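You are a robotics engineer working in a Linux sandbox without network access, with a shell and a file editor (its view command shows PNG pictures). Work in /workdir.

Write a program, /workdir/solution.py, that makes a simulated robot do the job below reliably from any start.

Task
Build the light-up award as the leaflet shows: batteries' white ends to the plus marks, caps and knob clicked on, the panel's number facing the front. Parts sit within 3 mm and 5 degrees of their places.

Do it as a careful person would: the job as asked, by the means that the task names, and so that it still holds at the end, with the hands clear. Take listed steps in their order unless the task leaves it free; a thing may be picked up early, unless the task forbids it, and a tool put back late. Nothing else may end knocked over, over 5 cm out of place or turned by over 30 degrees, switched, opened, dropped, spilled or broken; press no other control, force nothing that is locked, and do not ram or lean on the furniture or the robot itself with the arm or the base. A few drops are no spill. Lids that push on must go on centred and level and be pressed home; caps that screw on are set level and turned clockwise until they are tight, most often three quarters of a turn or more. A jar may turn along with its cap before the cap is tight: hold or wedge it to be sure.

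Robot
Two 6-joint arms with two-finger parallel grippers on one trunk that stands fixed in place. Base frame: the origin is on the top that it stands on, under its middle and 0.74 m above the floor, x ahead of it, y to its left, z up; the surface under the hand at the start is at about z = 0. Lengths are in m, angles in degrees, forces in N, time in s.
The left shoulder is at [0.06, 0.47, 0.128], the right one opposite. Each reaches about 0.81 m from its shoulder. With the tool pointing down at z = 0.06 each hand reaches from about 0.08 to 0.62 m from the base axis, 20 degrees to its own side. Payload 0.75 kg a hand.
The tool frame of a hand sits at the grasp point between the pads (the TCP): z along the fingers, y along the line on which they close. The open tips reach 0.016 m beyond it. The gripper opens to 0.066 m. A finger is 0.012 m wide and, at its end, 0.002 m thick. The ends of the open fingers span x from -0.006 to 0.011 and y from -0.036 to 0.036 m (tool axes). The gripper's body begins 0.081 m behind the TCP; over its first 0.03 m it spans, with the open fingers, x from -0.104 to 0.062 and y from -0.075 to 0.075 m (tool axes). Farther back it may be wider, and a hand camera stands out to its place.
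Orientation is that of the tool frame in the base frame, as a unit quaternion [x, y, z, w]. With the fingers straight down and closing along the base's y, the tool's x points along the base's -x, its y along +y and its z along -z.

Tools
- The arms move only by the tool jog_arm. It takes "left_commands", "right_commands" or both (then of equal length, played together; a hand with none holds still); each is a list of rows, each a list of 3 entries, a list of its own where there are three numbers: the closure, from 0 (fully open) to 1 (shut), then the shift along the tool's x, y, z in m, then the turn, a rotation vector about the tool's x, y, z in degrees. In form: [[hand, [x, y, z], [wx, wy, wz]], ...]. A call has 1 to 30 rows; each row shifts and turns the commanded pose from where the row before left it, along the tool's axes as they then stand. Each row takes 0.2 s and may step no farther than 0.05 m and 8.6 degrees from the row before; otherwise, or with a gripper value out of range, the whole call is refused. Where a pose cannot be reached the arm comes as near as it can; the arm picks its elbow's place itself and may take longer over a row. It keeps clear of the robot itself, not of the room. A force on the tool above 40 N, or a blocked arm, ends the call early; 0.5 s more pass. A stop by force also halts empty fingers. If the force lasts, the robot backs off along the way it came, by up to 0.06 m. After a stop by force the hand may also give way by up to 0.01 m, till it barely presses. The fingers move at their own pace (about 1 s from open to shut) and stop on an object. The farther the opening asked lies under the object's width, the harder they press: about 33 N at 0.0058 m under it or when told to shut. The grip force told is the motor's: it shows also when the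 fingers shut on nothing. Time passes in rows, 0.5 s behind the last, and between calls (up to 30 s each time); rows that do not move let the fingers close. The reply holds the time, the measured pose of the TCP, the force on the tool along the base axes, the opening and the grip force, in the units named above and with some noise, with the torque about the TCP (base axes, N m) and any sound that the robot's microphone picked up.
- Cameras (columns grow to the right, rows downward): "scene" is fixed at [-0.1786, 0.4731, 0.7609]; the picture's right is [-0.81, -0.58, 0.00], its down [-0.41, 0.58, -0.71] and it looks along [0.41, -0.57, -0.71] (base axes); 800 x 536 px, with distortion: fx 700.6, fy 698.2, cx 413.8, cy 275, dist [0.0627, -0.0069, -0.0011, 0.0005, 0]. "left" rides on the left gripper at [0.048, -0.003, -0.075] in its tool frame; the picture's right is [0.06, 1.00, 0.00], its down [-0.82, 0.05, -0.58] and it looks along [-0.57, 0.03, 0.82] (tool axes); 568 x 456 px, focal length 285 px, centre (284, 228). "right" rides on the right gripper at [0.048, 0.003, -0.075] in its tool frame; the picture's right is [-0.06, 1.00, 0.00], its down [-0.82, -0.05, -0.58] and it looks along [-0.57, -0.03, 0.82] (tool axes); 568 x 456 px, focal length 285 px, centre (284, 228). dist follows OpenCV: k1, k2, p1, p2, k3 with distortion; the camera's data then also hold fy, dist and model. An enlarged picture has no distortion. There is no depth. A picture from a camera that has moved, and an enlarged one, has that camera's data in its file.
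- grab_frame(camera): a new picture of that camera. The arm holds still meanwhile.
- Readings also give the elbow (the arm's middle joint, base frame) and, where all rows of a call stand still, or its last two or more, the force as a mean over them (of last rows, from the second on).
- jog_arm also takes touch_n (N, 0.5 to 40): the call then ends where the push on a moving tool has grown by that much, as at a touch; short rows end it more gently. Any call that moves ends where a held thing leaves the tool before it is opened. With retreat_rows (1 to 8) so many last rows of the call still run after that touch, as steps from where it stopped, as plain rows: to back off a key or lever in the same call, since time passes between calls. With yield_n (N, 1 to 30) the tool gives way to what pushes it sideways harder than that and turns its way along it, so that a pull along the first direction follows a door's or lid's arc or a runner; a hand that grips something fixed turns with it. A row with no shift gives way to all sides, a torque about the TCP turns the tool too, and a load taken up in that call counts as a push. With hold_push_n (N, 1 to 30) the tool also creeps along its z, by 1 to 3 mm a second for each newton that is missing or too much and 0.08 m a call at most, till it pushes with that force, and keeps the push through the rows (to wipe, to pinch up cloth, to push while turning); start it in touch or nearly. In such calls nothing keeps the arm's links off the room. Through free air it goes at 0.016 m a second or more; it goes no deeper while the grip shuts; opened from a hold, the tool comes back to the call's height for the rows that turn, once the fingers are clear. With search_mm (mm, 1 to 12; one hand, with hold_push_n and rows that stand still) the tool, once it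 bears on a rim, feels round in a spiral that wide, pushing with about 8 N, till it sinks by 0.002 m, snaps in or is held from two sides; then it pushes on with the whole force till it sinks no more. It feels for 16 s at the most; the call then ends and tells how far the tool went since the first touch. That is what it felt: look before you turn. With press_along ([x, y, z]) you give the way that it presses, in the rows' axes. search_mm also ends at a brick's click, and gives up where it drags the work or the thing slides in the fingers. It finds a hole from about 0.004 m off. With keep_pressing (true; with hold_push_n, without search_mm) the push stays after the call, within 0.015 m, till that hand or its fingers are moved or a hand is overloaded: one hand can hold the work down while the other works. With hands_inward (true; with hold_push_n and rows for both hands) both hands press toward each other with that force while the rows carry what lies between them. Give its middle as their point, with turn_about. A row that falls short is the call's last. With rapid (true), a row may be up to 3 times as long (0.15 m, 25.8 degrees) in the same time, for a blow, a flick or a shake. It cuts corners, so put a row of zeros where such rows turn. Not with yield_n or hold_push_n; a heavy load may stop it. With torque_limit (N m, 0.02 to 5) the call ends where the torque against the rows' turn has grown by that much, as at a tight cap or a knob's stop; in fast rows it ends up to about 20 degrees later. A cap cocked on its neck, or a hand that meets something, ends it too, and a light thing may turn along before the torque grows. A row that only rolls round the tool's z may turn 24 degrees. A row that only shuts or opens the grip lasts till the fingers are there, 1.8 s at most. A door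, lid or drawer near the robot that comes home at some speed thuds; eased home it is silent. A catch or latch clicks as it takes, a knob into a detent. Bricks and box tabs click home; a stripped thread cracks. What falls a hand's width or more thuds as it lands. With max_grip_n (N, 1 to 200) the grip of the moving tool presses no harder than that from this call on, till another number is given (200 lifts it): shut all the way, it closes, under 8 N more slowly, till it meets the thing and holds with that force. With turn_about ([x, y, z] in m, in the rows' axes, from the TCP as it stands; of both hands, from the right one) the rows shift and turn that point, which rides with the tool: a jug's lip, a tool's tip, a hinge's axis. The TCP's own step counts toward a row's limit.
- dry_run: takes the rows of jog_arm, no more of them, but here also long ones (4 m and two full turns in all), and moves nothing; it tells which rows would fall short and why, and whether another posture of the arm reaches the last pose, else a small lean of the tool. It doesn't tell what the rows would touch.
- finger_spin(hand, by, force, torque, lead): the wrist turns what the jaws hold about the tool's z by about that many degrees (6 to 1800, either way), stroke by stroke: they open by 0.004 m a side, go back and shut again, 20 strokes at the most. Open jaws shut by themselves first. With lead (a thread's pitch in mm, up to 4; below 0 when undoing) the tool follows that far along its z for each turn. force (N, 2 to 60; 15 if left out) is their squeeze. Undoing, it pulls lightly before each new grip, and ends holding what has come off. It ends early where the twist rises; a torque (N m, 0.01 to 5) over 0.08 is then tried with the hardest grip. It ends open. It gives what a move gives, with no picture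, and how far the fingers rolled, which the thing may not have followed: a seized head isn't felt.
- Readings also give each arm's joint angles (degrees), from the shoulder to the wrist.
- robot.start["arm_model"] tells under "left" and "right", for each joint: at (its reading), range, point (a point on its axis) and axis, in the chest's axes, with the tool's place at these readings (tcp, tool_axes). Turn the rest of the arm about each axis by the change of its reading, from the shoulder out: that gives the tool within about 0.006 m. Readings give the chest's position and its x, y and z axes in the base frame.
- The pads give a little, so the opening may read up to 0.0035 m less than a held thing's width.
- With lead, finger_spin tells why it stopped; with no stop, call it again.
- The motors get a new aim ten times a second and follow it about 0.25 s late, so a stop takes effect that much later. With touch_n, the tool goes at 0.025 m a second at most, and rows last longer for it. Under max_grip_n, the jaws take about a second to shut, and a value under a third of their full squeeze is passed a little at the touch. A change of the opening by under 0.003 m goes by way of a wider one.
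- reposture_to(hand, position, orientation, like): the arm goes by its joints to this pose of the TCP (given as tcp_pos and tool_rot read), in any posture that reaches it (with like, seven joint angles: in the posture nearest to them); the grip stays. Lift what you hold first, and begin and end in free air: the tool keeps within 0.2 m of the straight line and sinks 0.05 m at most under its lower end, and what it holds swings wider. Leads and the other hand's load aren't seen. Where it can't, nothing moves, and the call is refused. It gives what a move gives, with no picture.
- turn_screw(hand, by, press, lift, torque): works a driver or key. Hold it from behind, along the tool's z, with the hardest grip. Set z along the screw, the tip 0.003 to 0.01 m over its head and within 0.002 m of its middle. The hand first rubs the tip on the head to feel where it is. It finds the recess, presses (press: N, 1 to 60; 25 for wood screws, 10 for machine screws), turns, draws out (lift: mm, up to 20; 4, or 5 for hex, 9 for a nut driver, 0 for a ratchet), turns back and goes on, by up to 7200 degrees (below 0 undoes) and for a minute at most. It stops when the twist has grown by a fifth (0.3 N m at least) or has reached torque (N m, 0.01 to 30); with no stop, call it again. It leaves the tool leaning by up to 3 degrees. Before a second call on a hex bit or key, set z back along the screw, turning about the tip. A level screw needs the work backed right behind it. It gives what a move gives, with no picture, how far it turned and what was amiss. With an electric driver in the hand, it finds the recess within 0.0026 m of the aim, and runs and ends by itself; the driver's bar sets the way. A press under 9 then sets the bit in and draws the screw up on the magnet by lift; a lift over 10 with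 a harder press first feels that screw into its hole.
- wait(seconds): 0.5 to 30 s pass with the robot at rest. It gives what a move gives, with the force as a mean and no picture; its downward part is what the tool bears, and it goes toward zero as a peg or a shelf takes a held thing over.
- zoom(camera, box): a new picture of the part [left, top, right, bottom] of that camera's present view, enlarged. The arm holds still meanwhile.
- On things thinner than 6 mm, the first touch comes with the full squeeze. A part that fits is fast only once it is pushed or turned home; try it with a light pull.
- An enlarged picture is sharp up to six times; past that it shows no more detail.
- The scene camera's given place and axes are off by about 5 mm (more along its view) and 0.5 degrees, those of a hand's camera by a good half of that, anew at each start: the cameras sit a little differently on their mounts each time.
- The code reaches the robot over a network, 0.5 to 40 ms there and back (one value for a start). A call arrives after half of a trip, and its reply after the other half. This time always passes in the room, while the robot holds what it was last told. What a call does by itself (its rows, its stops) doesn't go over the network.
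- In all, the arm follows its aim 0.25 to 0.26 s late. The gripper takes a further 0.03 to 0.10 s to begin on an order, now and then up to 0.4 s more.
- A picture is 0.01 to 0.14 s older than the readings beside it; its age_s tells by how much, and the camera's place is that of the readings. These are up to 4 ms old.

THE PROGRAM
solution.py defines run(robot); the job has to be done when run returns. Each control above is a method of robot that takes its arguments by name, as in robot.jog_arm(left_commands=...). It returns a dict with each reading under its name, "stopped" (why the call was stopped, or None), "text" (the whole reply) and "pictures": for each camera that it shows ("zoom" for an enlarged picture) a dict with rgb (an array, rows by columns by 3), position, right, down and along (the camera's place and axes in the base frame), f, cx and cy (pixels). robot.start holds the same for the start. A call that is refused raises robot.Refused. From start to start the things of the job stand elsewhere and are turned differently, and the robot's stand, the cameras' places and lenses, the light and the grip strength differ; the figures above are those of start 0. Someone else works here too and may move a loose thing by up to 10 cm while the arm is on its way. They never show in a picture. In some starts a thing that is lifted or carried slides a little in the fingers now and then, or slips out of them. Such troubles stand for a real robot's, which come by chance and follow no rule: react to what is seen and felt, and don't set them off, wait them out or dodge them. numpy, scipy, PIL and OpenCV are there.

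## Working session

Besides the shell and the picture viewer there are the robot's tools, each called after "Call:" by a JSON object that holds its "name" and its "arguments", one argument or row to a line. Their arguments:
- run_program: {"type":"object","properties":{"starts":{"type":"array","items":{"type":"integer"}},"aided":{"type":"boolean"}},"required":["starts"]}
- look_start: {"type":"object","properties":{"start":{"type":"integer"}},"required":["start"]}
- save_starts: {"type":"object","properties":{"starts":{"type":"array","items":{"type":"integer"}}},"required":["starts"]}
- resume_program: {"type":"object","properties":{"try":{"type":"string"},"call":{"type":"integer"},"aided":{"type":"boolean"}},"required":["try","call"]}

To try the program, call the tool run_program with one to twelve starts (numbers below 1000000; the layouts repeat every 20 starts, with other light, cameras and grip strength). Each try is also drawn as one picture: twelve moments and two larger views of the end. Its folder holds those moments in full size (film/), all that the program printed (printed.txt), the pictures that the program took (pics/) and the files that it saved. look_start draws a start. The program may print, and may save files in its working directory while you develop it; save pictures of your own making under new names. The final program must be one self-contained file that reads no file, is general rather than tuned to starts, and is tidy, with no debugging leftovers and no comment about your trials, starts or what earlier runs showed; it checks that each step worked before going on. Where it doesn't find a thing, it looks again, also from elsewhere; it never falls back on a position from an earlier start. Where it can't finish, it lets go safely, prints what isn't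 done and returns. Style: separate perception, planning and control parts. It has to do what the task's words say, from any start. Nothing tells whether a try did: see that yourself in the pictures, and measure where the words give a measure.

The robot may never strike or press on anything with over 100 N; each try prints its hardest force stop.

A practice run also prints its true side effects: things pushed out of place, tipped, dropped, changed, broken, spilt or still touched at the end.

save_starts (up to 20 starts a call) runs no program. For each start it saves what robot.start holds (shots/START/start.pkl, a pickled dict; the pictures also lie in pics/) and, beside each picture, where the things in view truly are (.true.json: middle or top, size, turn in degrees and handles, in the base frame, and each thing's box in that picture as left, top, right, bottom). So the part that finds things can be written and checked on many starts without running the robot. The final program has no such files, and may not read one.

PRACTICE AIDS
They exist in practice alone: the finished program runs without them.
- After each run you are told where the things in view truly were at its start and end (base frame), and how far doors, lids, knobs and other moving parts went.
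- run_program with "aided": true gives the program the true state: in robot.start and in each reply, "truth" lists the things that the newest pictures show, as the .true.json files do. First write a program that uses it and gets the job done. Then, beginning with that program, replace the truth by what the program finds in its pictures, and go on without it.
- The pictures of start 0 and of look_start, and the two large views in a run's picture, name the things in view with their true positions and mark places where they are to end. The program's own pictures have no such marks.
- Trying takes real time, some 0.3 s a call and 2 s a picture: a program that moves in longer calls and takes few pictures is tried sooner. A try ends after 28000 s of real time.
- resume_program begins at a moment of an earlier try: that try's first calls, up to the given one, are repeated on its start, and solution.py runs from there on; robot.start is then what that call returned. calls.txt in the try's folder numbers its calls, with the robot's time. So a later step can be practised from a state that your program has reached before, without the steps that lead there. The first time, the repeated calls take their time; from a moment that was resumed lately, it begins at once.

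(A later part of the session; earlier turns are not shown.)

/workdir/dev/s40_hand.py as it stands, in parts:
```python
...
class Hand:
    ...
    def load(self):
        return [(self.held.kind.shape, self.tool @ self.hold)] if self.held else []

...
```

```bash
cd /workdir/dev; cat s40_hand.py s50_crew.py
```

```text
# ======================================================================================================================
# Control: one soft arm with its gripper and camera
# ======================================================================================================================

class Setback(Exception):
    """A step did not go as planned; the job looks again and repeats it."""


class Hand:
    """Moves an arm in true poses: it keeps track of the command and of the joints' friction."""

    PLAY = np.array([0.3, 2.1, 0.7, 0.4, 0.55, 0.4]) * DEG          # a turning joint trails its command by half of this
    SCATTER = np.array([0.04, 0.13, 0.1, 0.1, 0.12, 0.12]) * DEG    # a nudged joint sticks and slips by about this
    DROOP = np.array([0, 0.3, 0.2, 0, 0, 0]) * DEG
    STIFFNESS = np.array([90, 430, 400, 80, 73, 20])                # N m / rad
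    SHOULDER_FRICTION = 1.7                                         # N m, as it shows in the force reading
    TOUCH = 3.5                                                     # N

    def __init__(self, robot, side):
        self.robot, self.side = robot, side
        self.arm = Arm(side, robot.start)
        self.sounds = []
        self.take(robot.start)
        self.command, self.way, self.lost = self.reading.copy(), np.zeros(6), False
        self.closure = 0.0
        self.lens = View.of(robot.start['pictures'][side])
        self.given_mount = inverse(self.arm.tool(self.reading)) @ self.lens.camera
        self.arm.mount = self.given_mount.copy()
        self.held, self.hold = None, None       # the thing in the fingers, and its pose in the tool's frame

    # ---- readings

    def take(self, reply):
        """Keeps a reply's readings; joints and pose, each rounded, together give finer joint angles."""
        tool = pose(reply[f'{self.side}_tcp_pos'], Rotation.from_quat(reply[f'{self.side}_tool_rot']).as_matrix())
        self.reading = self.arm.refined(self.arm.from_reading(reply[f'{self.side}_joint angles']), tool,
                                        looseness(0.07 * MM, 0.05 * DEG))
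        self.width = reply[f'{self.side}_width']
        self.force = np.array(reply.get(f'{self.side}_mean force', reply[f'{self.side}_force']))
        self.sounds += [str(value) for name, value in reply.items() if 'sound' in name or 'heard' in name]

    @property
    def joints(self):
        return self.reading + self.arm.offsets

    @property
    def tool(self):
        return self.arm.tool(self.joints)

    @property
    def bearing(self):
        """The force with which the tool bears down on something, beyond what the shoulder's friction explains."""
        lever = self.arm.rates(self.joints)[:3, 1]
        return (-lever @ self.force - self.SHOULDER_FRICTION) / max(abs(lever[2]), 0.1)

    def body(self):
        points, _, tool = self.arm.chain(self.joints)
        links = [(LINK, pose(start, turn_onto(Z_AXIS, end - start))) for start, end in (points[1:3], points[2:4])]
        return [(HAND, tool)] + fingers_at(tool, self.width) + links

    def load(self):
        return [(self.held.kind.shape, self.tool @ self.hold)] if self.held else []

    # ---- pictures

    def look(self, box=None):
        if box is None:
            picture = self.robot.grab_frame(camera=self.side)['pictures'][self.side]
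        else:
            picture = self.robot.zoom(camera=self.side, box=box)['pictures']['zoom']
        self.reading = self.arm.refined(self.reading, camera_pose(picture) @ inverse(self.given_mount),
                                        looseness(0.01 * MM, 0.005 * DEG))
        return HandView(picture, self.arm, self.reading, self.width)

    def look_at(self, points, margin):
        """A picture of some points and a margin around them, enlarged as far as they allow."""
        self.lens.camera, size = self.tool @ self.arm.mount, self.lens.size
        pixels, border = self.lens.project(points), margin / self.lens.pixel_size(points.mean(axis=0))
        low, high = np.clip([pixels.min(axis=0) - border, pixels.max(axis=0) + border], 0, size)
        share = max(((high - low) / size).max(), 1 / 6)
        if share > 0.85:
            return self.look()
        corner = np.clip((low + high - share * size) / 2, 0, (1 - share) * size)
        return self.look([int(value) for value in (*corner, *(corner + share * size))])

    # ---- moves

    def send(self, commands, rest=1, **options):
        """Plays a list of commanded postures as rows, then so many rows that stand still."""
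        rows, tool = [], self.arm.tool(self.command)
        for joints in commands:
            goal = self.arm.tool(joints)
            step = step_between(tool, goal)
            count = math.ceil(max(np.linalg.norm(step[:3]) / 0.045, np.linalg.norm(step[3:]) / (8.4 * DEG), 1e-6))
            for part in [blend(tool, goal, (index + 1) / count) for index in range(count)]:
                step = step_between(tool, part)
                rows.append([self.closure, step[:3].tolist(), (step[3:] / DEG).tolist()])
                tool = part
            self.command = joints
        rows += [[self.closure, [0, 0, 0], [0, 0, 0]]] * rest
        for first in range(0, len(rows), 30):
            reply = self.robot.jog_arm(**{f'{self.side}_commands': rows[first:first + 30]}, **options)
            self.take(reply)
            trouble = reply['stopped'] or next((text for name, text in reply.items() if 'out of reach' in name), None)
            if trouble:
                self.command, self.way, self.lost = self.reading.copy(), np.zeros(6), True
                raise Setback(f'the {self.side} arm stopped: {trouble}')

    def follow(self, *legs):
        """Runs along lists of postures, pausing between them, each joint commanded ahead by what friction takes."""
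        commands, before = [], self.joints
        for leg in legs:
            for joints in leg:
                self.way = np.where(np.abs(joints - before) > 0.05 * DEG, np.sign(joints - before), self.way)
                commands.append(joints - self.arm.offsets - self.DROOP + 0.45 * self.way * self.PLAY)
                before = joints
            commands.append(commands[-1])
        self.send(commands)
        if self.bearing < 2:
            self.command = self.command + (0.9 if self.lost else 0.2) * (self.joints - before)
            self.lost = False

    def slide(self, goal):
        path = straight_path(self.arm, self.joints, goal)
        if path is None:
            raise Setback(f'the {self.side} arm cannot reach its goal')
        self.follow(path)

    def rise(self, height):
        self.slide(raised(self.tool, height))

    def nudge(self, change):
        """Turns joints by small amounts; one that turns back is first taken through most of its friction."""
        way = np.sign(change) * (np.abs(change) > 0.01 * DEG)
        turning_back = (way != 0) & (way != self.way)
        self.way = np.where(way != 0, way, self.way)
        self.send([self.command + change + 0.55 * turning_back * way * self.PLAY])

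    def miss(self, goal, point, tolerance, height):
        """How far the tool is from standing a height above a goal, and how each joint changes that, in tolerances.

        Above is meant along the shoulder's arc, so that the shoulder alone can bring the tool down on the goal."""
        rates, up = self.arm.rates(self.joints, point), np.eye(6)[2]
        slant = np.eye(6) - np.outer(rates[:, 1] / rates[2, 1] - up, up)
        error = slant @ difference(self.tool, goal, point) + up * height
        return error / tolerance, slant @ rates / tolerance[:, None]

    def aim(self, goal, point, tolerance, height=0.0, rounds=8):
        """Nudges as few joints as will do, until a point on the tool stands a height above its place in a goal."""
        for _ in range(rounds):
            error, rates = self.miss(goal, point, tolerance, height)
            if np.linalg.norm(error) < 1:
                return True
            options = []
            for used in itertools.product((0, 1), repeat=6):
                change = np.linalg.lstsq(rates * used, error, rcond=1e-6)[0] * used
                left = np.sum((error - rates @ change) ** 2) + 0.5 * np.sum((rates * self.SCATTER * used) ** 2)
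                options.append((left if any(used) else math.inf, change))
            self.nudge(min(options, key=lambda option: option[0])[1])
        return False

    def sink(self, depth):
        """Lowers the tool by the shoulder alone."""
        self.nudge(np.eye(6)[1] * depth / -self.arm.rates(self.joints)[2, 1])

    def push_down(self, force, floor):
        """Moves the tool straight down until it bears with a force, though not below a floor; then eases off."""
        unloaded = self.command
        for _ in range(30):
            if self.bearing >= force or self.tool[2, 3] < floor:
                break
            rates = self.arm.rates(self.joints)
            if self.bearing < self.TOUCH:
                self.nudge(np.linalg.solve(rates, np.eye(6)[2] * -2.5 * MM))
                unloaded = self.command
            else:
                self.send([self.command - rates[2] * min(force + 1 - self.bearing, 6) / self.STIFFNESS])
        lowest = self.tool
        if self.command is not unloaded:
            self.send([unloaded])
        return lowest

    # ---- the gripper

    def open_to(self, width):
        self.held = None
        self.closure = float(np.clip(1 - width / FULL_OPENING, 0, 1))
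        self.send([], rest=2)

    def shut(self):
        self.closure = 1.0
        self.send([], rest=3)


# ======================================================================================================================
# Control: both arms at the table, getting about and looking around
# ======================================================================================================================

class Crew:
    """The two hands: one works while the other waits to the side, or watches."""

    def __init__(self, robot, bench):
        self.robot, self.bench = robot, bench
        self.hands = [Hand(robot, side) for side in ('left', 'right')]
        self.arms = [hand.arm for hand in self.hands]

    def other(self, hand):
        return self.hands[1 - self.hands.index(hand)]

    def mover(self, hand):
        other = self.other(hand)
        obstacles = Obstacles(self.bench.solids(but=[hand.held, other.held]), other.body() + other.load())
        return Mover(hand.arm, obstacles, hand.width, apply(hand.hold, hand.held.kind.skin) if hand.held else None)

    def try_going(self, hand, tool):
        goal = hand.arm.reach(tool, -2 * DEG)
        legs = goal is not None and self.mover(hand).route(hand.joints, goal)
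        if legs:
            hand.follow(*legs)
        return bool(legs)

    def go(self, hand, tool):
        if not self.try_going(hand, tool):
            self.park(self.other(hand))
            self.park(hand)
            if not self.try_going(hand, tool):
                raise Setback(f'the {hand.side} arm finds no free way')

    def park(self, hand):
        place = pose([0.27, hand.arm.shoulder[1], 0.28], DOWN)
        if np.linalg.norm(difference(hand.tool, place)[:3]) > 0.04:
            self.try_going(hand, place)

    def tour(self, hand, tools, count=99):
        """Pictures from up to so many of some poses."""
        self.park(self.other(hand))
        hand.open_to(FULL_OPENING)
        return list(itertools.islice((hand.look() for tool in tools if self.try_going(hand, tool)), count))


class Scout:
    """Calibrates the arms and finds the things."""

    def __init__(self, crew):
        self.crew, self.bench = crew, crew.bench

    def survey(self):
        for hand in self.crew.hands:
            self.crew.park(hand)
        tours = [self.crew.tour(hand, survey_poses(hand.arm)) for hand in self.crew.hands]
        for hand, views in zip(self.crew.hands, tours):
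            self.bench.casts[hand.side] = colour_cast(views)
        views = tours[0] + tours[1]
        calibration = self.calibrate_roughly(tours)
        self.place_fixtures(views)
        for hand in self.crew.hands[::-1]:
            poses = calibration_poses(hand.arm, self.bench.base.place[:3, 3])
            for count in (2, 5):
                for view in self.crew.tour(hand, poses, count):
                    calibration.sight(view, calibration.base)
                    views.append(view)
                calibration.solve()
        self.bench.base.place = calibration.base
        self.place_fixtures(views)
        chart = Chart(self.bench, views)
        for thing in self.bench.parts:
            self.place(thing, chart)

    def calibrate_roughly(self, tours):
        fits = [Chart(self.bench, views).find(BASE_KIND) for views in tours]
        while not any(fits):
            raise Setback('the base is not to be seen')
        best = max(filter(None, fits), key=lambda fit: fit.support * fit.count)
        calibration = Calibration(self.crew.arms, best.place)
        for fit, views in zip(fits, tours):
            calibration.fingers[views[0].arm] = sight_fingers(views)
            for view in views:
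                calibration.sight(view, (fit or best).place)
        calibration.solve()
        self.bench.base.place = calibration.base
        return calibration

    def place_fixtures(self, views):
        for view in views:
            view.repose()
        self.bench.leaflet.place = None
        for thing in (self.bench.leaflet, self.bench.stand):
            self.place(thing, Chart(self.bench, views))
        self.bench.of_kind(PANEL)[0].place = self.bench.stand.place

    def place(self, thing, chart):
        if thing.kind is PANEL:
            return True
        taken = [other.place for other in self.bench.of_kind(thing.kind)
                 if other is not thing and other.place is not None]
        fit = chart.find(thing.kind, taken)
        if fit:
            thing.place = levelled(fit.place) if thing.kind in (LEAFLET, STAND) else upright(thing.kind, fit.place)
        return fit is not None

    def search(self, thing):
        """Looks for a thing around where it last was, then all over the table."""
        last, thing.place = thing.place, None
        if last is not None:
            hand = min(self.crew.hands, key=lambda hand: np.linalg.norm(hand.arm.shoulder - last[:3, 3]))
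            views = self.crew.tour(hand, calibration_poses(hand.arm, last[:3, 3]), 4)
            if views and self.place(thing, Chart(self.bench, views, (last[:2, 3] - 0.22, last[:2, 3] + 0.22))):
                return
        views = [view for hand in self.crew.hands for view in self.crew.tour(hand, survey_poses(hand.arm))]
        if not self.place(thing, Chart(self.bench, views)):
            raise Setback(f'the {thing.kind.name} is not to be seen')


def levelled(place):
    return pose(place[:3, 3], rot_z(heading(place[:3, 0])))


def upright(kind, place):
    """The pose of a thing, with a battery's arbitrary roll taken out."""
    if kind is not BATTERY:
        return place
    return place @ pose(rotation=rot_y(math.atan2(place[2, 0], place[2, 2])))
```

```bash
cd /workdir/dev; cat s55_gauge.py s60_job.py dbg.py; cat ld.py
```

```text
# ======================================================================================================================
# Perception: measuring a part against its seat
# ======================================================================================================================

def measure(view, shape, guess, reach, trust, blockers=(), yaws=(0,)):
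    guesses = [pose(guess[:3, 3], rot_z(yaw * DEG) @ guess[:3, :3]) for yaw in yaws]
    return match_shape(view, shape, guesses, reach, trust, blockers)


class Gauge:
    """Keeps track of where the base is for one hand, and of how a part sits in that hand."""

    def __init__(self, crew, hand):
        self.crew, self.bench, self.hand = crew, crew.bench, hand
        self.base = self.bench.base.place
        self.trust = looseness(3 * MM, 1.5 * DEG)

    def built_in(self, base):
        return [(thing.kind.shape, base @ thing.seat) for thing in self.bench.parts if thing.seat is not None]

    def find_base(self, view, base, blockers):
        """The base's pose in a view, by its own edges or, once that is on, by those of the cover."""
        cover = self.bench.of_kind(COVER)[0]
        shape, offset = (BASE, AS_IT_IS) if cover.seat is None else (COVER.shape, cover.seat)
        others = [placed for placed in self.built_in(base) if placed[0] is not shape]
        fit = measure(view, shape, base @ offset, 7 * MM, looseness(3 * MM, 1 * DEG), others + blockers)
        if fit.support < 0.45 or fit.count < 40:
            raise Setback('the base is not where it should be')
        return fit.place @ inverse(offset)

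    def by_own_eye(self, holding=True):
        hand = self.hand
        if holding:
            weigh_up(hand)
        self.base = self.find_base(hand.look(), self.base, hand.load())

    def by_spectator(self):
        hand, spectator = self.hand, self.crew.other(self.hand)
        shape, place = hand.load()[0]
        low = apply(place, shape.corners()[shape.corners()[:, 2] < 0.04])
        view = spectator.look_at(np.vstack([low, apply(self.base, COVER.shape.corners())]), 0.015)
        base = self.find_base(view, self.base, hand.body() + hand.load())
        guess = base @ inverse(self.base) @ place
        fit = measure(view, shape, guess, 6 * MM, self.trust, hand.body())
        if fit.support < 0.4:
            raise Setback(f'the {hand.held.kind.name} is not where it should be')
        hand.hold = hand.hold @ inverse(guess) @ fit.place
        self.trust = np.linalg.inv(np.linalg.inv(fit.information) + np.linalg.inv(looseness(0.4 * MM, 0.2 * DEG)))


def weigh_up(hand):
    """Measures how the held part sits between the fingers."""
    shape, place = hand.load()[0]
    view = hand.look_at(apply(place, shape.corners()), 6 * MM)
    place = view.tool @ hand.hold
    axes = np.kron(np.eye(2), hand.hold[:3, :3])
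    trust = axes.T @ looseness(np.array([1.5, 1, 1.2]) * MM, np.array([1, 1.5, 1]) * DEG) @ axes
    fit = measure(view, shape, place, 4 * MM, trust)
    if fit.support < 0.4:
        raise Setback(f'the {hand.held.kind.name} does not sit in the fingers as it should')
    hand.hold = inverse(view.tool) @ fit.place


def spectator_poses(mover, target, azimuth, subjects, blockers):
    """Poses from which an arm's camera has a good side view of placed shapes, best first."""
    points = np.vstack([apply(place, shape.edges[::7, :3]) for shape, place in subjects])
    options = []
    for swing, dip, distance, yaw in itertools.product((0, -15, 15, -30, 30), (28, 38, 48), (0.22, 0.27, 0.33),
                                                       range(0, 360, 45)):
        ray = rot_z(azimuth + swing * DEG) @ rot_y(dip * DEG) @ X_AXIS
        tool = looking_at(mover.arm, target, ray, yaw * DEG, distance)
        joints = mover.arm.reach(tool, 3 * DEG)
        if joints is not None:
            options.append(((swing / 20) ** 2 + ((dip - 28) / 15) ** 2 + ((distance - 0.2) / 0.07) ** 2, joints, tool))
    for _, joints, tool in sorted(options, key=lambda option: option[0]):
        if mover.clearance(joints) > TRAVEL_CLEARANCE:
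            eye = View(np.zeros((1, 1, 3), np.uint8), tool @ mover.arm.mount, 1, (0, 0),
                       riders=fingers_at(inverse(mover.arm.mount), FULL_OPENING))
            if eye.hidden(points, blockers).mean() < 0.3:
                yield tool


# ======================================================================================================================
# The job
# ======================================================================================================================

def tolerance(sideways, upward, tilt, yaw):
    return np.array([sideways * MM, sideways * MM, upward * MM, tilt * DEG, tilt * DEG, yaw * DEG])


def squared_up(hold, grip):
    """A part's pose in the tool's frame once the jaws have centred it and turned it flat against them."""
    across = grip.tool[:3, 1]
    rotation = turn_onto(hold[:3, :3] @ across, Y_AXIS) @ hold[:3, :3]
    pinched = apply(grip.tool, FINGERTIPS)
    return pose(apply(hold, pinched) * [1, 0, 1] - rotation @ pinched, rotation)


class Builder:
    def __init__(self, robot):
        self.bench = Bench()
        self.crew = Crew(robot, self.bench)
        self.scout = Scout(self.crew)

    def build(self):
        if self.bench.base.place is None:
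            self.scout.survey()
        for kind in ORDER:
            for seat in kind.seats:
                if not any(thing.seat is not None and np.linalg.norm(thing.seat[:3, 3] - seat[:3, 3]) < 0.01
                           for thing in self.bench.of_kind(kind)):
                    self.install(kind, seat)
        for hand in self.crew.hands:
            self.crew.park(hand)

    def install(self, kind, seat):
        for _ in range(3):
            loose = [thing for thing in self.bench.of_kind(kind) if thing.seat is None]
            try:
                for thing in loose:
                    if thing.place is None:
                        self.scout.search(thing)
                goal = self.bench.base.place @ seat
                ways = [(thing, *plan_way(self.crew.arms, self.bench, thing, goal)) for thing in loose]
                thing, handling, direct = min(ways, key=lambda way: way[1].cost + 5 * (not way[2]) if way[1] else 99)
                if handling is None:
                    raise Setback(f'no hand can get at the {kind.name}')
                hand = self.crew.hands[self.crew.arms.index(handling.arm)]
                self.crew.park(self.crew.other(hand))
                if not self.pick(hand, thing, handling):
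                    self.scout.search(thing)
                elif direct:
                    self.insert(hand, thing, handling)
                    return
                else:
                    self.set_down(hand, thing, handling)
            except Setback as setback:
                print(setback)
                raise

    def pick(self, hand, thing, handling):
        kind, grip, start = thing.kind, handling.grip, handling.start
        hand.open_to(grip.width + APPROACH_GAP)
        shape = STAND.shape if kind is PANEL else kind.shape
        for _ in range(3):
            self.crew.go(hand, raised(start @ grip.tool, HOVER))
            view = hand.look_at(apply(start, shape.corners()), 0.016)
            trust = upright_trust(start, [0.01, 0.01, 0.003], np.array([1.5, 1.5, 6]) * DEG)
            fit = measure(view, shape, start, 0.013, trust, self.bench.placed(but=[thing, self.bench.stand]),
                          (0, -5, 5) if len(kind.twins) < 3 else (0,))
            if fit.support < 0.55:
                return False
            shift, start = difference(start, fit.place, kind.middle), upright(kind, fit.place)
            thing.place = start
            if np.linalg.norm(shift[:3]) < 6 * MM and np.linalg.norm(shift[3:]) < 6 * DEG:
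                break
        goal = start @ grip.tool
        hand.slide(raised(goal, 0.02))
        hand.slide(raised(goal, 2 * MM))
        hand.aim(goal, FINGERTIPS, tolerance(1.8, 1.2, 2.5, 2.5), rounds=5)
        hand.shut()
        if abs(hand.width + 0.0015 - grip.width) > 0.0035:
            raise Setback(f'the fingers did not get the {kind.name}')
        hand.held, hand.hold = thing, squared_up(inverse(hand.tool) @ start, grip)
        hand.rise(HOVER if kind is PANEL else 0.025)
        if kind is not PANEL:
            weigh_up(hand)
        return True

    def set_down(self, hand, thing, handling):
        goal = handling.goal @ inverse(hand.hold)
        self.crew.go(hand, raised(goal, 0.03))
        hand.slide(raised(goal, 3 * MM))
        hand.push_down(hand.TOUCH, goal[2, 3] - 8 * MM)
        thing.place = hand.tool @ hand.hold
        hand.open_to(handling.grip.width + RELEASE_GAP)
        hand.rise(HOVER)

    def watch(self, gauge, azimuth):
        hand, spectator = gauge.hand, self.crew.other(gauge.hand)
        spectator.open_to(FULL_OPENING)
        target = apply(gauge.base, [0.01, 0, 0.045])
        subjects = [(COVER.shape, raised(gauge.base, RIM * MM))]
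        poses = spectator_poses(self.crew.mover(spectator), target, azimuth, subjects, hand.body())
        if not any(self.crew.try_going(spectator, tool) for tool in itertools.islice(poses, 6)):
            raise Setback('the other hand cannot get a view')

    def insert(self, hand, thing, handling):
        kind, gauge = thing.kind, Gauge(self.crew, hand)
        seat = inverse(self.bench.base.place) @ handling.goal
        watched = kind in (COVER, PANEL)
        fine = tolerance(0.45, 3, 1.5, 0.4 if kind.radius > 0.05 else 1.5 if kind is BATTERY else 10)

        def entry():
            return gauge.base @ raised(seat, kind.lead_in) @ inverse(hand.hold)

        self.crew.go(hand, raised(entry(), 0.025))
        if watched:
            side = -np.sign(self.crew.other(hand).arm.shoulder[1])
            self.watch(gauge, side * 25 * DEG)
            gauge.by_spectator()
            hand.slide(raised(entry(), 0.008))
            gauge.by_spectator()
            self.watch(gauge, side * 85 * DEG)
        look = gauge.by_spectator if watched else gauge.by_own_eye
        look()
        for attempt in range(4):
            hand.slide(raised(entry(), 5 * MM))
            look()
            point = apply(hand.hold, kind.middle * [1, 1, 0] - (7 * MM * Z_AXIS if kind is BATTERY else 0))
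            for height in (4 * MM, 2 * MM):
                hand.aim(entry(), point, fine, height)
                if height > 3 * MM:
                    look()
            while hand.bearing < hand.TOUCH and difference(hand.tool, entry(), point)[2] < 3.5 * MM:
                hand.sink(2 * MM)
            depth = difference(hand.tool, entry(), point)[2]
            look()
            if depth > 3 * MM:
                break
        else:
            raise Setback(f'the {kind.name} does not go in')
        lowest = hand.push_down(kind.push, entry()[2, 3] - kind.lead_in - 8 * MM)
        look()
        hand.open_to(handling.grip.width + RELEASE_GAP)
        thing.seat, thing.place = seat, self.bench.base.place @ seat
        hand.rise(HOVER)
        self.check(hand, thing, gauge)
        if watched:
            self.crew.park(self.crew.other(hand))

    def check(self, hand, thing, gauge):
        view = hand.look()
        base = gauge.find_base(view, gauge.base, [])
        fit = measure(view, thing.kind.shape, base @ thing.seat, 6 * MM, looseness(3 * MM, 3 * DEG),
                      [(BASE, base)] if thing.kind in (BAR, BATTERY) else [])
        return step_between(base @ thing.seat, fit.place)


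def run(robot):
    Builder(robot).build()


# ---- development wrapper (not part of the final program)
import pickle,os,time,json
np.set_printoptions(precision=2,suppress=True,linewidth=200)
_log=open('log.txt','w',buffering=1);_S=dict(calls=0,pic=0,job=None)
def L(*a): print('[%d]'%_S['calls'],*a,file=_log)
class _R:
    def __init__(s,r): s.r=r;s.start=r.start;s.Refused=r.Refused
    def __getattr__(s,n):
        def f(**k):
            _S['calls']+=1;rep=getattr(s.r,n)(**k)
            new=set(rep)-_S.setdefault('keys',set(rep));_S['keys']|=new
            for x in new: L('NEWKEY',x,str(rep[x])[:200])
            if rep['stopped']: L('STOPPED',rep['stopped'])
            for x in rep:
                if 'sound' in x or 'heard' in x: L('SOUND',rep[x])
            _S['truth']=rep.get('truth')
            return rep
        return f
def _wrap(o,name,after=None,before=None):
    g=o is None;f=globals()[name] if g else getattr(o,name)
    def w(*a,**k):
        if before: before(*a,**k)
        r=f(*a,**k)
        if after: after(r,*a,**k)
        return r
    globals().__setitem__(name,w) if g else setattr(o,name,w)
def _name(shape): return next((k.name.split()[-1] for k in ORDER+(BASE_KIND,STAND,LEAFLET) if k.shape is shape),'?')
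def _fit(fit,view,shape,guess,reach,trust,blockers=(),*a,**k):
    _S['pic']+=1;d=difference(guess,fit.place)
    L('  fit#%d %s sup %.2f n %d d'%(_S['pic'],_name(shape),fit.support,fit.count),np.r_[d[:3]/MM,d[3:]/DEG].round(1),'sd',(fit.spread()[:3]/MM))
    im=view.rgb[...,::-1].copy()
    for u in EdgeSamples(view,shape,fit.place,blockers).pixels: cv2.circle(im,tuple((u*16).round().astype(int).tolist()),12,(0,255,0),-1,cv2.LINE_AA,4)
    os.makedirs('fits',exist_ok=True);cv2.imwrite('fits/%03d.jpg'%_S['pic'],im)
    pickle.dump(dict(png=cv2.imencode('.png',view.rgb)[1],camera=view.camera,focal=view.focal,centre=view.centre,tool=getattr(view,'tool',None),opening=getattr(view,'opening',None),source=view.source,shape=_name(shape),guess=guess,place=fit.place,trust=trust,reach=reach,
        blockers=[(_name(s) if _name(s)!='?' else 'hand' if s is HAND else 'link' if s is LINK else 'f1' if s is FINGERS[1] else 'f-1',p) for s,p in blockers]),open('fits/%03d.pkl'%_S['pic'],'wb'))
_wrap(None,'measure',_fit)
def _sent(r,h,*a,**k):
    x=''
    if h.held: x=' part %s'%(apply(inverse(_S['gauge'].base if _S.get('gauge') and _S['gauge'].hand is h else _S['job'].bench.base.place),(h.tool@h.hold)[:3,3])/MM).round(1)
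    L('   ',h.side[0],_S.get('what',''),(h.tool[:3,3]/MM).round(1),'b %.1f w %.1f'%(h.bearing,h.width/MM)+x)
_wrap(Hand,'send',_sent)
for _n in('follow','aim','sink','push_down','open_to','shut'): _wrap(Hand,_n,before=lambda *a,_n=_n,**k:_S.update(what=_n))
_wrap(Hand,'aim',lambda r,h,g,p,t,height=0,**k:L('  aimed',r,h.miss(g,p,t,height)[0]*t/np.r_[[MM]*3,[DEG]*3]))
_wrap(Gauge,'__init__',lambda r,g,*a:_S.update(gauge=g))
def _rel(r,g,*a,**k):
    p=inverse(g.base)@g.hand.tool@g.hand.hold;L('  REL',(p[:3,3]/MM).round(2),(turn_vector(p[:3,:3]@rot_z(-round(heading(p[:3,0])/math.pi)*math.pi))/DEG).round(1))
_wrap(Gauge,'by_own_eye',_rel);_wrap(Gauge,'by_spectator',_rel)
_wrap(None,'weigh_up',lambda r,h:L('  hold',(h.hold[:3,3]/MM)))
_wrap(Builder,'check',lambda r,*a:L('CHECK',r))
_wrap(Builder,'pick',before=lambda b,h,t,p:L('PICK',t.kind.name,h.side,'tilt %.0f cost %.1f'%(angle_between(p.grip.tool[:3,2],-Z_AXIS)/DEG,p.cost),t.place[:3,3]/MM))
_wrap(Scout,'search',lambda r,s,t:L('FOUND',t.kind.name,t.place[:3,3]/MM),lambda s,t:L('SEARCH',t.kind.name))
_wrap(Calibration,'solve',lambda r,c:L('cal',len(c.sightings),'rms %.2f'%np.sqrt((c.errors(c.unknowns)[27:]**2).mean()),c.base[:3,3]/MM))
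_wrap(Scout,'survey',lambda r,s:[L('at',t.kind.name,None if t.place is None else (t.place[:3,3]/MM).round()) for t in [s.bench.leaflet]+s.bench.parts])
_wrap(Setback,'__init__',lambda r,s,*a:L('SETBACK',*a))
def _snap(b,kind,seat):
    L('INSTALL',kind.name,seat[:3,3]/MM,'cpu %.0f'%time.process_time());B=b.bench;_S['gauge']=None
    pickle.dump(dict(calls=_S['calls'],casts=B.casts,things=[(t.place,t.seat) for t in [B.base,B.leaflet,B.stand]+B.parts],start=_S['start'],
        hands=[(h.arm.offsets,h.arm.mount,{k:getattr(h,k) for k in('reading','command','way','lost','closure','given_mount','width','force')}) for h in b.crew.hands]),open('snap_%d.pkl'%_S['calls'],'wb'))
_wrap(Builder,'install',before=_snap)
_init=Builder.__init__
def _restore(b,robot):
    path=json.load(open('/workdir/dev/resume.json')) if robot.start['time']>1 else None
    if path: d=pickle.load(open(path,'rb'));robot.start=d['start']
    _S['start']={k:v for k,v in robot.start.items() if k!='truth'}
    _init(b,robot);_S['job']=b
    if path:
        B=b.bench;B.casts=d['casts'];_S['calls']=d['calls']
        for t,(p,s) in zip([B.base,B.leaflet,B.stand]+B.parts,d['things']): t.place,t.seat=p,s
        for h,(o,m,x) in zip(b.crew.hands,d['hands']): h.arm.offsets,h.arm.mount=o,m;h.__dict__.update(x)
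Builder.__init__=_restore
_run=run
def run(robot):
    try: _run(_R(robot))
    except Exception:
        import traceback;L(traceback.format_exc());print(traceback.format_exc()[-400:])
    L('END cpu %.0f'%time.process_time())
import pickle,glob,time
for f in('s00_head','s05_kin','s10_kit','s11_parts','s12_kinds','s20_fit','s22_find','s25_cal','s30_plan'): exec(open(f'/workdir/dev/{f}.py').read())
np.set_printoptions(precision=2,suppress=True,linewidth=200)
LOGS={int(p.split('start')[1].split('/')[0]):p for p in sorted(glob.glob('/workdir/runs/00[89]_start*/log.pkl'))}
def load(n,cal=True):
    L=pickle.load(open(LOGS[n],'rb'));arms=[]
    for s,(o,m,g) in zip(('left','right'),L['arms']):
        a=Arm(s,L['start']);a.offsets,a.mount=(o,m) if cal else (np.zeros(6),g);arms.append(a)
    V=[HandView(p,arms[0 if l else 1],r,o) for l,p,r,o in L['views']]
    return L,arms,V
def overlay(view,items,blockers=(),scale=1,im=None):
    if im is None: im=cv2.resize(view.rgb[...,::-1],None,fx=scale,fy=scale,interpolation=cv2.INTER_CUBIC)
    for k,(sh,pl) in enumerate(items):
        s=EdgeSamples(view,sh,pl,blockers)
        for u in s.pixels: cv2.circle(im,tuple((((u+.5)*scale-.5)*16).round().astype(int).tolist()),12,[(0,255,0),(255,0,255),(255,255,0),(0,0,255)][k%4],-1,cv2.LINE_AA,4)
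    return im
def mont(ims,cols,sc=1,out='/tmp/m.png'):
    ims=[cv2.resize(i,None,fx=sc,fy=sc,interpolation=cv2.INTER_AREA if sc<1 else cv2.INTER_CUBIC) for i in ims]
    h=max(i.shape[0] for i in ims);w=max(i.shape[1] for i in ims);M=np.zeros(((len(ims)+cols-1)//cols*h,cols*w,3),np.uint8)
    for k,i in enumerate(ims):
        r,c=divmod(k,cols);M[r*h:r*h+i.shape[0],c*w:c*w+i.shape[1]]=i if i.ndim==3 else i[...,None]
    cv2.imwrite(out,M)
def truth_guesses(L):
    tb=[t for t in L['truth'] if t['name']=='light kit board'][0]['centre'];d=L['base'][:3,3]-[tb[0]-.02,tb[1],.015]
    out=[]
    for t in L['truth']:
        c=np.array(t['centre'])+d;y=t['yaw']*DEG+math.pi/2;n=t['name']
        if n=='led bar': out.append((n,BAR,[pose(c,rot_z(y)@rot_y(r))@pose([0,0,-.008]) for r in((0,) if t['tilt']<45 else (math.pi/2,-math.pi/2))]))
        if n=='teal battery': out.append((n,BATTERY,[pose(c,rot_z(y+r)) for r in(0,math.pi)]))
        if n=='slotted cover': out.append((n,COVER,[pose(c-[0,0,.011],rot_z(y+r)) for r in(0,math.pi)]))
        if n=='dome cap': out.append((n,CAP,[pose(c-[0,0,.007])]))
        if n=='dimmer knob': out.append((n,KNOB,[pose(c-[0,0,.008])]))
        if n=='light base': out.append((n,BASE_KIND,[L['base']]))
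        if n=='light-up award leaflet': out.append((n,LEAFLET,[pose([*c[:2],0],rot_z(y))@pose([-.0965,0,0])]))
        if n=='engraved panel': out.append(('stand',STAND,[pose([*c[:2],.015])]))
    return out
```

```bash
cd /workdir; ls runs runs/010_start103 runs/010_start103/film; head -20 runs/010_start103/calls.txt | cut -c1-200; sed -n 108,118p runs/010_start103/calls.txt | cut -c1-200; grep -n "INSTALL\|PICK\|REL\|CHECK\|hold\|SETBACK" runs/010_start103/log.txt | cut -c1-160
```

```text
runs:
002_start13
003_start0
004_start3
004_start5
005_start0
005_start2
005_start7
006_start17
006_start5
007_start15
007_start7
008_start106
008_start109
009_start100
009_start101
009_start103
009_start104
009_start108
009_start109
009_start112
009_start115
009_start117
009_start118
010_start103
010_start115

runs/010_start103:
calls.txt
film
film.png
fits
log.txt
pics
printed.txt
snap_112.pkl
snap_75.pkl
solution.py

runs/010_start103/film:
00_0s.png
01_25s.png
02_42s.png
03_58s.png
04_81s.png
05_99s.png
06_116s.png
07_151s.png
08_188s.png
09_222s.png
10_260s.png
11_298s.png
1 4.6 s jog_arm
2 11.2 s jog_arm
3 15.0 s jog_arm
4 15.9 s jog_arm
5 19.5 s jog_arm
6 19.5 s grab_frame
7 21.3 s jog_arm
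8 21.3 s grab_frame
9 23.3 s jog_arm
10 23.3 s grab_frame
11 24.9 s jog_arm
12 24.9 s grab_frame
13 29.9 s jog_arm
14 29.9 s grab_frame
15 31.5 s jog_arm
16 31.5 s grab_frame
17 33.5 s jog_arm
18 33.5 s grab_frame
19 35.3 s jog_arm
20 35.3 s grab_frame
108 207.9 s zoom
109 208.0 s grab_frame
110 209.3 s jog_arm
111 211.2 s jog_arm
112 211.3 s grab_frame
113 212.8 s jog_arm
114 216.7 s jog_arm
115 216.8 s zoom
116 218.2 s jog_arm
117 219.6 s jog_arm
118 220.5 s jog_arm
57:[75] INSTALL LED bar [18.  0.  6.] cpu 24
58:[75] PICK LED bar left tilt 0 cost 0.4 [370.35  62.76  13.21]
70:[83]   hold [-10.85  -0.14  20.25]
73:[85]   hold [-9.75 -0.27 19.57]
75:[86]   REL [17.8   1.31 37.17] [-0.3 -0.9  0.1]
78:[88]   hold [-8.94 -0.3  19.46]
80:[89]   REL [18.26 -0.46 16.3 ] [-0.4  0.1 -0.4]
83:[90]   hold [-8.55 -0.3  19.37]
85:[91]   REL [18.26 -0.03 16.27] [-0.6  0.1 -0.4]
99:[103]   hold [-8.36 -0.33 19.62]
101:[104]   REL [18.15  0.69  7.67] [-0.   0.1  0. ]
106:[108]   hold [-9.46 -0.38 19.67]
108:[109]   REL [18.65 -1.74  3.48] [-1.7 -0.1  0.1]
113:[112] CHECK [-0.    0.   -0.    0.03 -0.01  0.  ]
114:[112] INSTALL battery [-18.   27.5  15. ] cpu 26
115:[112] PICK battery left tilt 0 cost 0.3 [138.92 -49.57  23.91]
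131:[124]   hold [ 4.24 -0.35 11.32]
135:[126]   hold [ 4.26 -0.48 11.24]
137:[127]   REL [-16.94  27.59  49.18] [-0.7 -0.2 -0.2]
140:[129]   hold [ 5.29 -0.3   9.33]
142:[130]   REL [-17.96  24.64  32.32] [ 3.2 -0.3 -0.1]
154:[139]   hold [ 4.79 -0.28  8.87]
156:[140]   REL [-16.95  26.77  31.67] [-3.2 -0.5  1.3]
171:[152]   hold [ 6.43 -0.28  9.76]
173:[153]   REL [-17.63  28.65  22.94] [-3.8 -0.  -0.4]
177:[155]   hold [ 7.43 -0.39  8.18]
179:[156]   REL [-17.79  30.62  26.02] [-5.8 -3.  -1. ]
187:[161]   hold [ 5.97 -0.42  9.92]
189:[162]   REL [-15.01  23.72  29.9 ] [-0.5  2.3  0.3]
202:[173]   hold [ 6.1  -0.31  9.18]
204:[174]   REL [-17.75  27.59  23.38] [-0.7 -0.2 -0.1]
208:[176]   hold [ 6.13 -0.31  9.06]
210:[177]   REL [-17.84  27.61  24.03] [ 0.3 -2.9 -0.1]
221:[186]   hold [ 7.59 -0.43  8.16]
223:[187]   REL [-15.56  26.71  35.57] [-5.4  2.3 -0.2]
240:[201]   hold [ 7.45 -0.42  8.37]
242:[202]   REL [-17.17  27.56  24.33] [-1.6  0.1  0.5]
245:[204]   hold [ 8.63 -0.47  7.52]
247:[205]   REL [-17.48  27.65  31.38] [-4.  -0.1 -0.3]
255:[210]   hold [ 7.88 -0.46  8.47]
257:[211]   REL [-16.24  25.55  29.18] [-2.4 -0.5  0. ]
264:[215]   hold [ 8.61 -0.47  7.66]
266:[216]   REL [-16.13  26.96  28.12] [-3.4 -0.  -0.1]
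267:[216] SETBACK the battery does not go in
```

```bash
cd /workdir; python - <<'E'
import json,glob
p=sorted(glob.glob('shots/*/pics/*scene*.true.json'))[:1] or sorted(glob.glob('shots/**/*.true.json',recursive=True))[:1]
print(p)
for t in json.load(open(p[0])): print(t)
E
ls shots | head -30; ls start0/pics
```

```text
['shots/0/pics/000_scene.true.json']
time_s
things
0
1
10
11
12
13
14
15
16
17
18
19
2
3
4
5
6
7
8
9
000_left.json
000_left.png
000_right.json
000_right.png
000_scene.json
000_scene.png
```

```bash
cd /workdir; python - <<'E'
import json,glob
for t in json.load(open('shots/0/pics/000_scene.true.json'))['things']: print({k:v for k,v in t.items() if k!='box'})
E
sed -n 114,215p runs/010_start103/log.txt | cut -c1-150
```

```text
{'name': 'led bar', 'centre': [0.349, -0.019, 0.023], 'size': [0.12, 0.014, 0.016], 'yaw': -111.0, 'tilt': 0, 'foot_top_z': [0.015, 0.031]}
{'name': 'slotted cover', 'centre': [0.308, -0.314, 0.033], 'size': [0.19, 0.102, 0.022], 'yaw': 93.0, 'tilt': 4, 'foot_top_z': [0.015, 0.052]}
{'name': 'engraved panel', 'centre': [0.392, 0.25, 0.082], 'size': [0.1, 0.006, 0.134], 'yaw': -90.0, 'tilt': 0, 'foot_top_z': [0.015, 0.149]}
{'name': 'teal battery', 'centre': [0.351, 0.218, 0.022], 'size': [0.05, 0.014, 0.014], 'yaw': -109.0, 'tilt': 0, 'foot_top_z': [0.015, 0.029]}
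{'name': 'teal battery', 'centre': [0.253, 0.266, 0.022], 'size': [0.05, 0.014, 0.014], 'yaw': 111.0, 'tilt': 0, 'foot_top_z': [0.015, 0.029]}
{'name': 'dome cap', 'centre': [0.199, -0.165, 0.022], 'size': [0.019, 0.018, 0.014], 'yaw': 152.0, 'tilt': 0, 'foot_top_z': [0.015, 0.029]}
{'name': 'dome cap', 'centre': [0.192, -0.24, 0.022], 'size': [0.019, 0.018, 0.014], 'yaw': -90.0, 'tilt': 0, 'foot_top_z': [0.015, 0.029]}
{'name': 'dimmer knob', 'centre': [0.206, -0.292, 0.023], 'size': [0.023, 0.022, 0.016], 'yaw': -56.0, 'tilt': 0, 'foot_top_z': [0.015, 0.032]}
{'name': 'light base', 'centre': [0.257, 0.0, 0.038], 'size': [0.19, 0.102, 0.045], 'yaw': -90.0, 'tilt': 0, 'foot_top_z': [0.015, 0.06]}
{'name': 'light kit board', 'centre': [0.277, 0.0, 0.019], 'size': [0.84, 0.32, 0.037], 'yaw': -90.0, 'tilt': 0, 'foot_top_z': [0.0, 0.037]}
{'name': 'light-up award leaflet', 'centre': [0.569, -0.022, 0.133], 'size': [0.42, 0.193, 0.265], 'yaw': -92.0, 'tilt': 0, 'foot_top_z': [0.0, 0.265]}
[112] INSTALL battery [-18.   27.5  15. ] cpu 26
[112] PICK battery left tilt 0 cost 0.3 [138.92 -49.57  23.91]
[113]     l open_to [281.2   7.6  74.7] b -6.3 w 27.8
[114]     l follow [144.1 -49.4  73.9] b -5.0 w 27.8
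[115] NEWKEY 2.32 times; it has an f, cx and cy of its own 
[115]   fit#15 battery sup 0.91 n 144 d [-0.2 -1.1  0.4 -0.   0.5 -0.7] sd [0.03 0.07 0.21]
[116]     l follow [143.4 -52.2  56.3] b 0.4 w 27.8
[117]     l follow [142.3 -52.5  39.1] b -0.0 w 27.8
[118]     l aim [142.1 -51.5  34.7] b -2.2 w 27.8
[119]     l aim [142.1 -50.   34.8] b -4.9 w 27.8
[120]     l aim [142.  -49.7  35.8] b -6.3 w 27.8
[121]     l aim [142.2 -52.   35.8] b -1.6 w 27.8
[121]   aimed True [-0.14  1.07  0.58 -0.09 -0.03 -0.4 ]
[122]     l shut [142.5 -52.6  35.6] b -1.7 w 13.2
[123]     l follow [142.6 -51.7  55. ] b -8.4 w 13.2 part [-123.3  -49.3   28.8]
[124] NEWKEY 2.37 times; it has an f, cx and cy of its own 
[124]   fit#16 battery sup 0.87 n 115 d [-0.3 -0.3 -0.1  0.1 -0.1  0.4] sd [0.03 0.06 0.14]
[124]   hold [ 4.24 -0.35 11.32]
[125]     l follow [245.   20.3  75.9] b -2.5 w 13.2 part [-17.2  26.4  49.6]
[126] NEWKEY 2.36 times; it has an f, cx and cy of its own 
[126]   fit#17 battery sup 0.83 n 115 d [-0.1  0.   0.1 -0.1  0.  -0.1] sd [0.03 0.05 0.13]
[126]   hold [ 4.26 -0.48 11.24]
[127]   fit#18 base sup 0.86 n 392 d [ 1.  -1.7  0.1  0.5  0.2  0. ] sd [0.07 0.09 0.09]
[127]   REL [-16.94  27.59  49.18] [-0.7 -0.2 -0.2]
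[128]     l follow [244.   17.8  57.4] b -1.0 w 13.2 part [-19.6  26.1  30.8]
[129]   fit#19 battery sup 0.93 n 114 d [ 0.2  1.   1.9  2.7 -0.  -0. ] sd [0.03 0.09 0.17]
[129]   hold [ 5.29 -0.3   9.33]
[130]   fit#20 base sup 0.82 n 399 d [-0.2  1.   0.5 -0.4  0.4 -0. ] sd [0.06 0.05 0.07]
[130]   REL [-17.96  24.64  32.32] [ 3.2 -0.3 -0.1]
[131]     l aim [244.2  20.1  49.5] b -0.6 w 13.2 part [-19.1  27.6  24.1]
[132]     l aim [244.2  21.   50.2] b -3.1 w 13.2 part [-19.2  28.4  24.8]
[133]     l aim [245.5  21.   52.9] b -7.0 w 13.2 part [-17.9  28.4  27.5]
[134]     l aim [245.9  20.7  53.9] b -7.6 w 13.2 part [-17.5  28.   28.5]
[135]     l aim [244.9  19.2  56.1] b -5.2 w 13.2 part [-18.4  26.5  30.7]
[136]     l aim [246.2  17.9  56.6] b -2.3 w 13.2 part [-17.2  25.1  31.1]
[137]     l aim [245.4  20.7  56.3] b -4.7 w 13.2 part [-18.   28.1  30.8]
[138]     l aim [245.5  20.6  56.5] b -6.0 w 13.2 part [-17.9  28.   31. ]
[138]   aimed False [ 0.29 -1.44 -2.01  0.02 -0.07 -0.14]
[139] NEWKEY 2.33 times; it has an f, cx and cy of its own 
[139]   fit#21 battery sup 0.66 n 112 d [ 0.  -0.5  0.5 -2.6  0.   1. ] sd [0.03 0.08 0.21]
[139]   hold [ 4.79 -0.28  8.87]
[140]   fit#22 base sup 0.92 n 387 d [ 0.2 -0.2 -0.1  0.1  0.1 -0.3] sd [0.06 0.06 0.07]
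[140]   REL [-16.95  26.77  31.67] [-3.2 -0.5  1.3]
[141]     l aim [244.6  21.9  54.2] b -6.5 w 13.2 part [-19.2  29.3  29.4]
[142]     l aim [245.2  19.1  52.5] b -5.5 w 13.2 part [-18.5  26.5  27.8]
[143]     l aim [245.5  18.4  52.5] b -1.1 w 13.2 part [-18.2  25.9  27.8]
[144]     l aim [245.4  18.8  51.7] b 1.7 w 13.2 part [-18.3  26.3  27.1]
[145]     l aim [245.2  19.6  51.1] b 0.7 w 13.2 part [-18.4  27.1  26.5]
[146]     l aim [245.4  19.7  51. ] b -3.5 w 13.2 part [-18.3  27.2  26.4]
[146]   aimed True [ 0.35  0.05  0.62  0.07  0.16 -0.06]
[147]     l sink [245.4  19.7  50.9] b -1.1 w 13.2 part [-18.3  27.2  26.3]
[148]     l sink [245.2  19.8  50.5] b 2.2 w 13.2 part [-18.5  27.3  25.9]
[149]     l sink [245.2  19.7  50. ] b 3.3 w 13.2 part [-18.5  27.2  25.4]
[150]     l sink [245.1  19.7  48.5] b 2.7 w 13.2 part [-18.6  27.2  23.9]
[151]     l sink [245.1  19.7  48.5] b 6.5 w 13.2 part [-18.6  27.2  23.8]
[152] NEWKEY 2.31 times; it has an f, cx and cy of its own 
[152]   fit#23 battery sup 0.71 n 112 d [ 0.   1.6 -0.9 -3.7  0.1 -0.2] sd [0.03 0.05 0.21]
[152]   hold [ 6.43 -0.28  9.76]
[153]   fit#24 base sup 0.86 n 406 d [ 0.5 -0.8  0.   0.  -0.   0. ] sd [0.06 0.05 0.06]
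[153]   REL [-17.63  28.65  22.94] [-3.8 -0.  -0.4]
[154]     l follow [246.2  18.5  53.2] b -7.3 w 13.2 part [-18.   29.1  28.1]
[155] NEWKEY 2.28 times; it has an f, cx and cy of its own 
[155]   fit#25 battery sup 0.88 n 114 d [-0.1  0.9  1.7 -5.9  0.  -0.4] sd [0.03 0.07 0.19]
[155]   hold [ 7.43 -0.39  8.18]
[156]   fit#26 base sup 0.84 n 404 d [-0.  -1.1  2.8  0.2  2.9  0.3] sd [0.06 0.05 0.06]
[156]   REL [-17.79  30.62  26.02] [-5.8 -3.  -1. ]
[157]     l aim [245.5  14.7  57.3] b -7.2 w 13.2 part [-20.6  28.2  30.7]
[158]     l aim [247.2  13.   55.4] b -6.8 w 13.2 part [-18.8  26.4  28.9]
[159]     l aim [248.5  13.3  55.7] b -7.2 w 13.2 part [-17.6  26.7  29.3]
[160]     l aim [248.2  13.5  55. ] b -4.4 w 13.2 part [-17.7  27.   28.7]
[160]   aimed True [-0.27 -0.01  0.38  0.06 -0.02  0.27]
[161] NEWKEY 2.21 times; it has an f, cx and cy of its own 
[161]   fit#27 battery sup 0.95 n 114 d [-0.2 -1.1 -2.  -0.3 -0.   0.5] sd [0.04 0.03 0.15]
[161]   hold [ 5.97 -0.42  9.92]
[162]   fit#28 base sup 0.92 n 414 d [-0.2  1.2 -2.7 -0.2 -2.6 -0.1] sd [0.05 0.04 0.06]
[162]   REL [-15.01  23.72  29.9 ] [-0.5  2.3  0.3]
[163]     l aim [246.8  16.3  50.8] b 1.3 w 13.2 part [-17.4  27.3  26. ]
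[164]     l aim [246.7  16.5  50.8] b -0.6 w 13.2 part [-17.5  27.5  25.9]
[165]     l aim [246.5  16.4  50.8] b -4.3 w 13.2 part [-17.7  27.5  25.9]
[165]   aimed True [-0.22 -0.13  1.07  0.15  0.13 -0.07]
[166]     l sink [245.6  17.4  50. ] b -0.9 w 13.2 part [-18.7  28.4  25.1]
[167]     l sink [245.4  17.3  49. ] b 1.8 w 13.2 part [-18.8  28.3  24.1]
[168]     l sink [245.3  17.2  49. ] b -4.3 w 13.2 part [-18.9  28.2  24.2]
[169]     l sink [245.2  17.2  49. ] b 0.7 w 13.2 part [-18.9  28.3  24.1]
[170]     l sink [245.1  17.3  48.6] b 2.2 w 13.2 part [-19.1  28.4  23.8]
[171]     l sink [244.9  17.1  47.5] b 1.2 w 13.2 part [-19.2  28.2  22.7]
[172]     l sink [244.8  17.1  47.3] b 5.1 w 13.2 part [-19.3  28.2  22.5]
[173]   fit#29 battery sup 0.78 n 98 d [ 0.1 -0.   0.7 -0.9 -0.  -0.1] sd [0.03 0.07 0.23]
[173]   hold [ 6.1  -0.31  9.18]
[174]   fit#30 base sup 0.87 n 395 d [-0.   0.1  0.3 -0.  -0.2  0. ] sd [0.05 0.04 0.06]
[174]   REL [-17.75  27.59  23.38] [-0.7 -0.2 -0.1]
[175]     l follow [245.6  17.2  51.5] b -8.1 w 13.2 part [-18.5  28.4  27.4]
[176] NEWKEY 2.26 times; it has an f, cx and cy of its own 
[176]   fit#31 battery sup 0.78 n 97 d [-0.   0.   0.1  0.  -0.  -0.1] sd [0.03 0.07 0.25]
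[176]   hold [ 6.13 -0.31  9.06]
[177]   fit#32 base sup 0.87 n 403 d [-0.5 -0.1  2.6  0.   2.8  0.3] sd [0.05 0.04 0.06]
[177]   REL [-17.84  27.61  24.03] [ 0.3 -2.9 -0.1]
[178]     l aim [245.8  17.4  52.5] b -8.1 w 13.2 part [-19.1  28.7  25. ]
[179]     l aim [246.3  17.   54.3] b -10.0 w 13.2 part [-18.8  28.3  26.8]
[180]     l aim [247.1  14.5  56.9] b -7.8 w 13.2 part [-18.2  25.7  29.3]
[181]     l aim [247.4  14.1  58.3] b -4.6 w 13.2 part [-18.   25.3  30.7]
[182]     l aim [247.2  16.2  57. ] b -2.1 w 13.2 part [-18.1  27.4  29.5]
```

View /workdir/runs/010_start103/film.png

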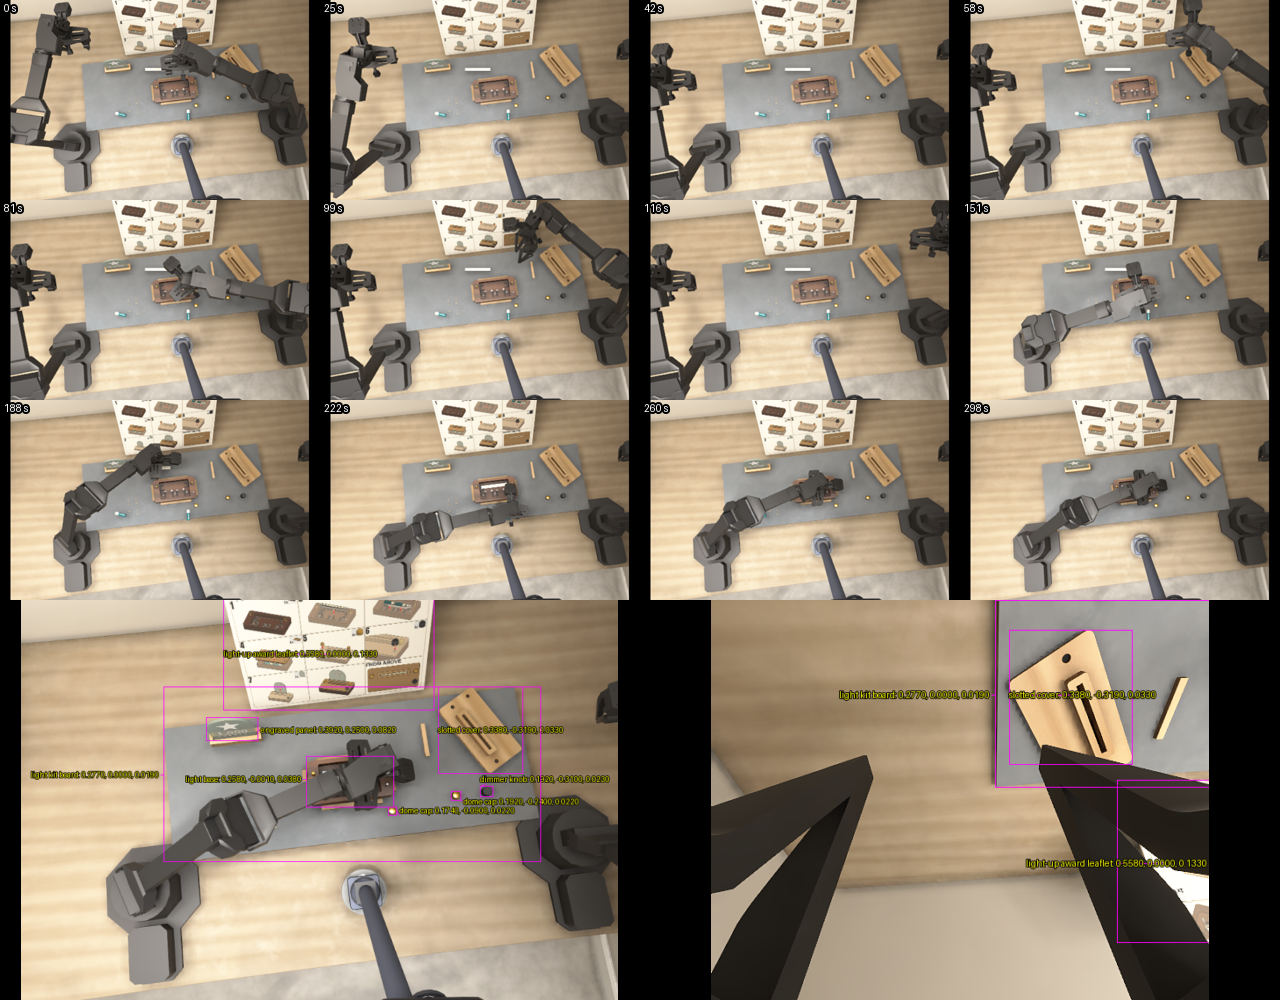

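```bash
cd /workdir; python - <<'E'
import pickle,cv2,numpy as np
ims=[]
for n in (20,21,24,29,30,23):
    d=pickle.load(open('runs/010_start103/fits/%03d.pkl'%n,'rb'));im=cv2.imdecode(d['png'],1)[...,::-1]
    ims.append(im)
cv2.imwrite('/tmp/m.png',np.vstack([np.hstack(ims[:3]),np.hstack(ims[3:])]))
E
```

```text
(no output)
```

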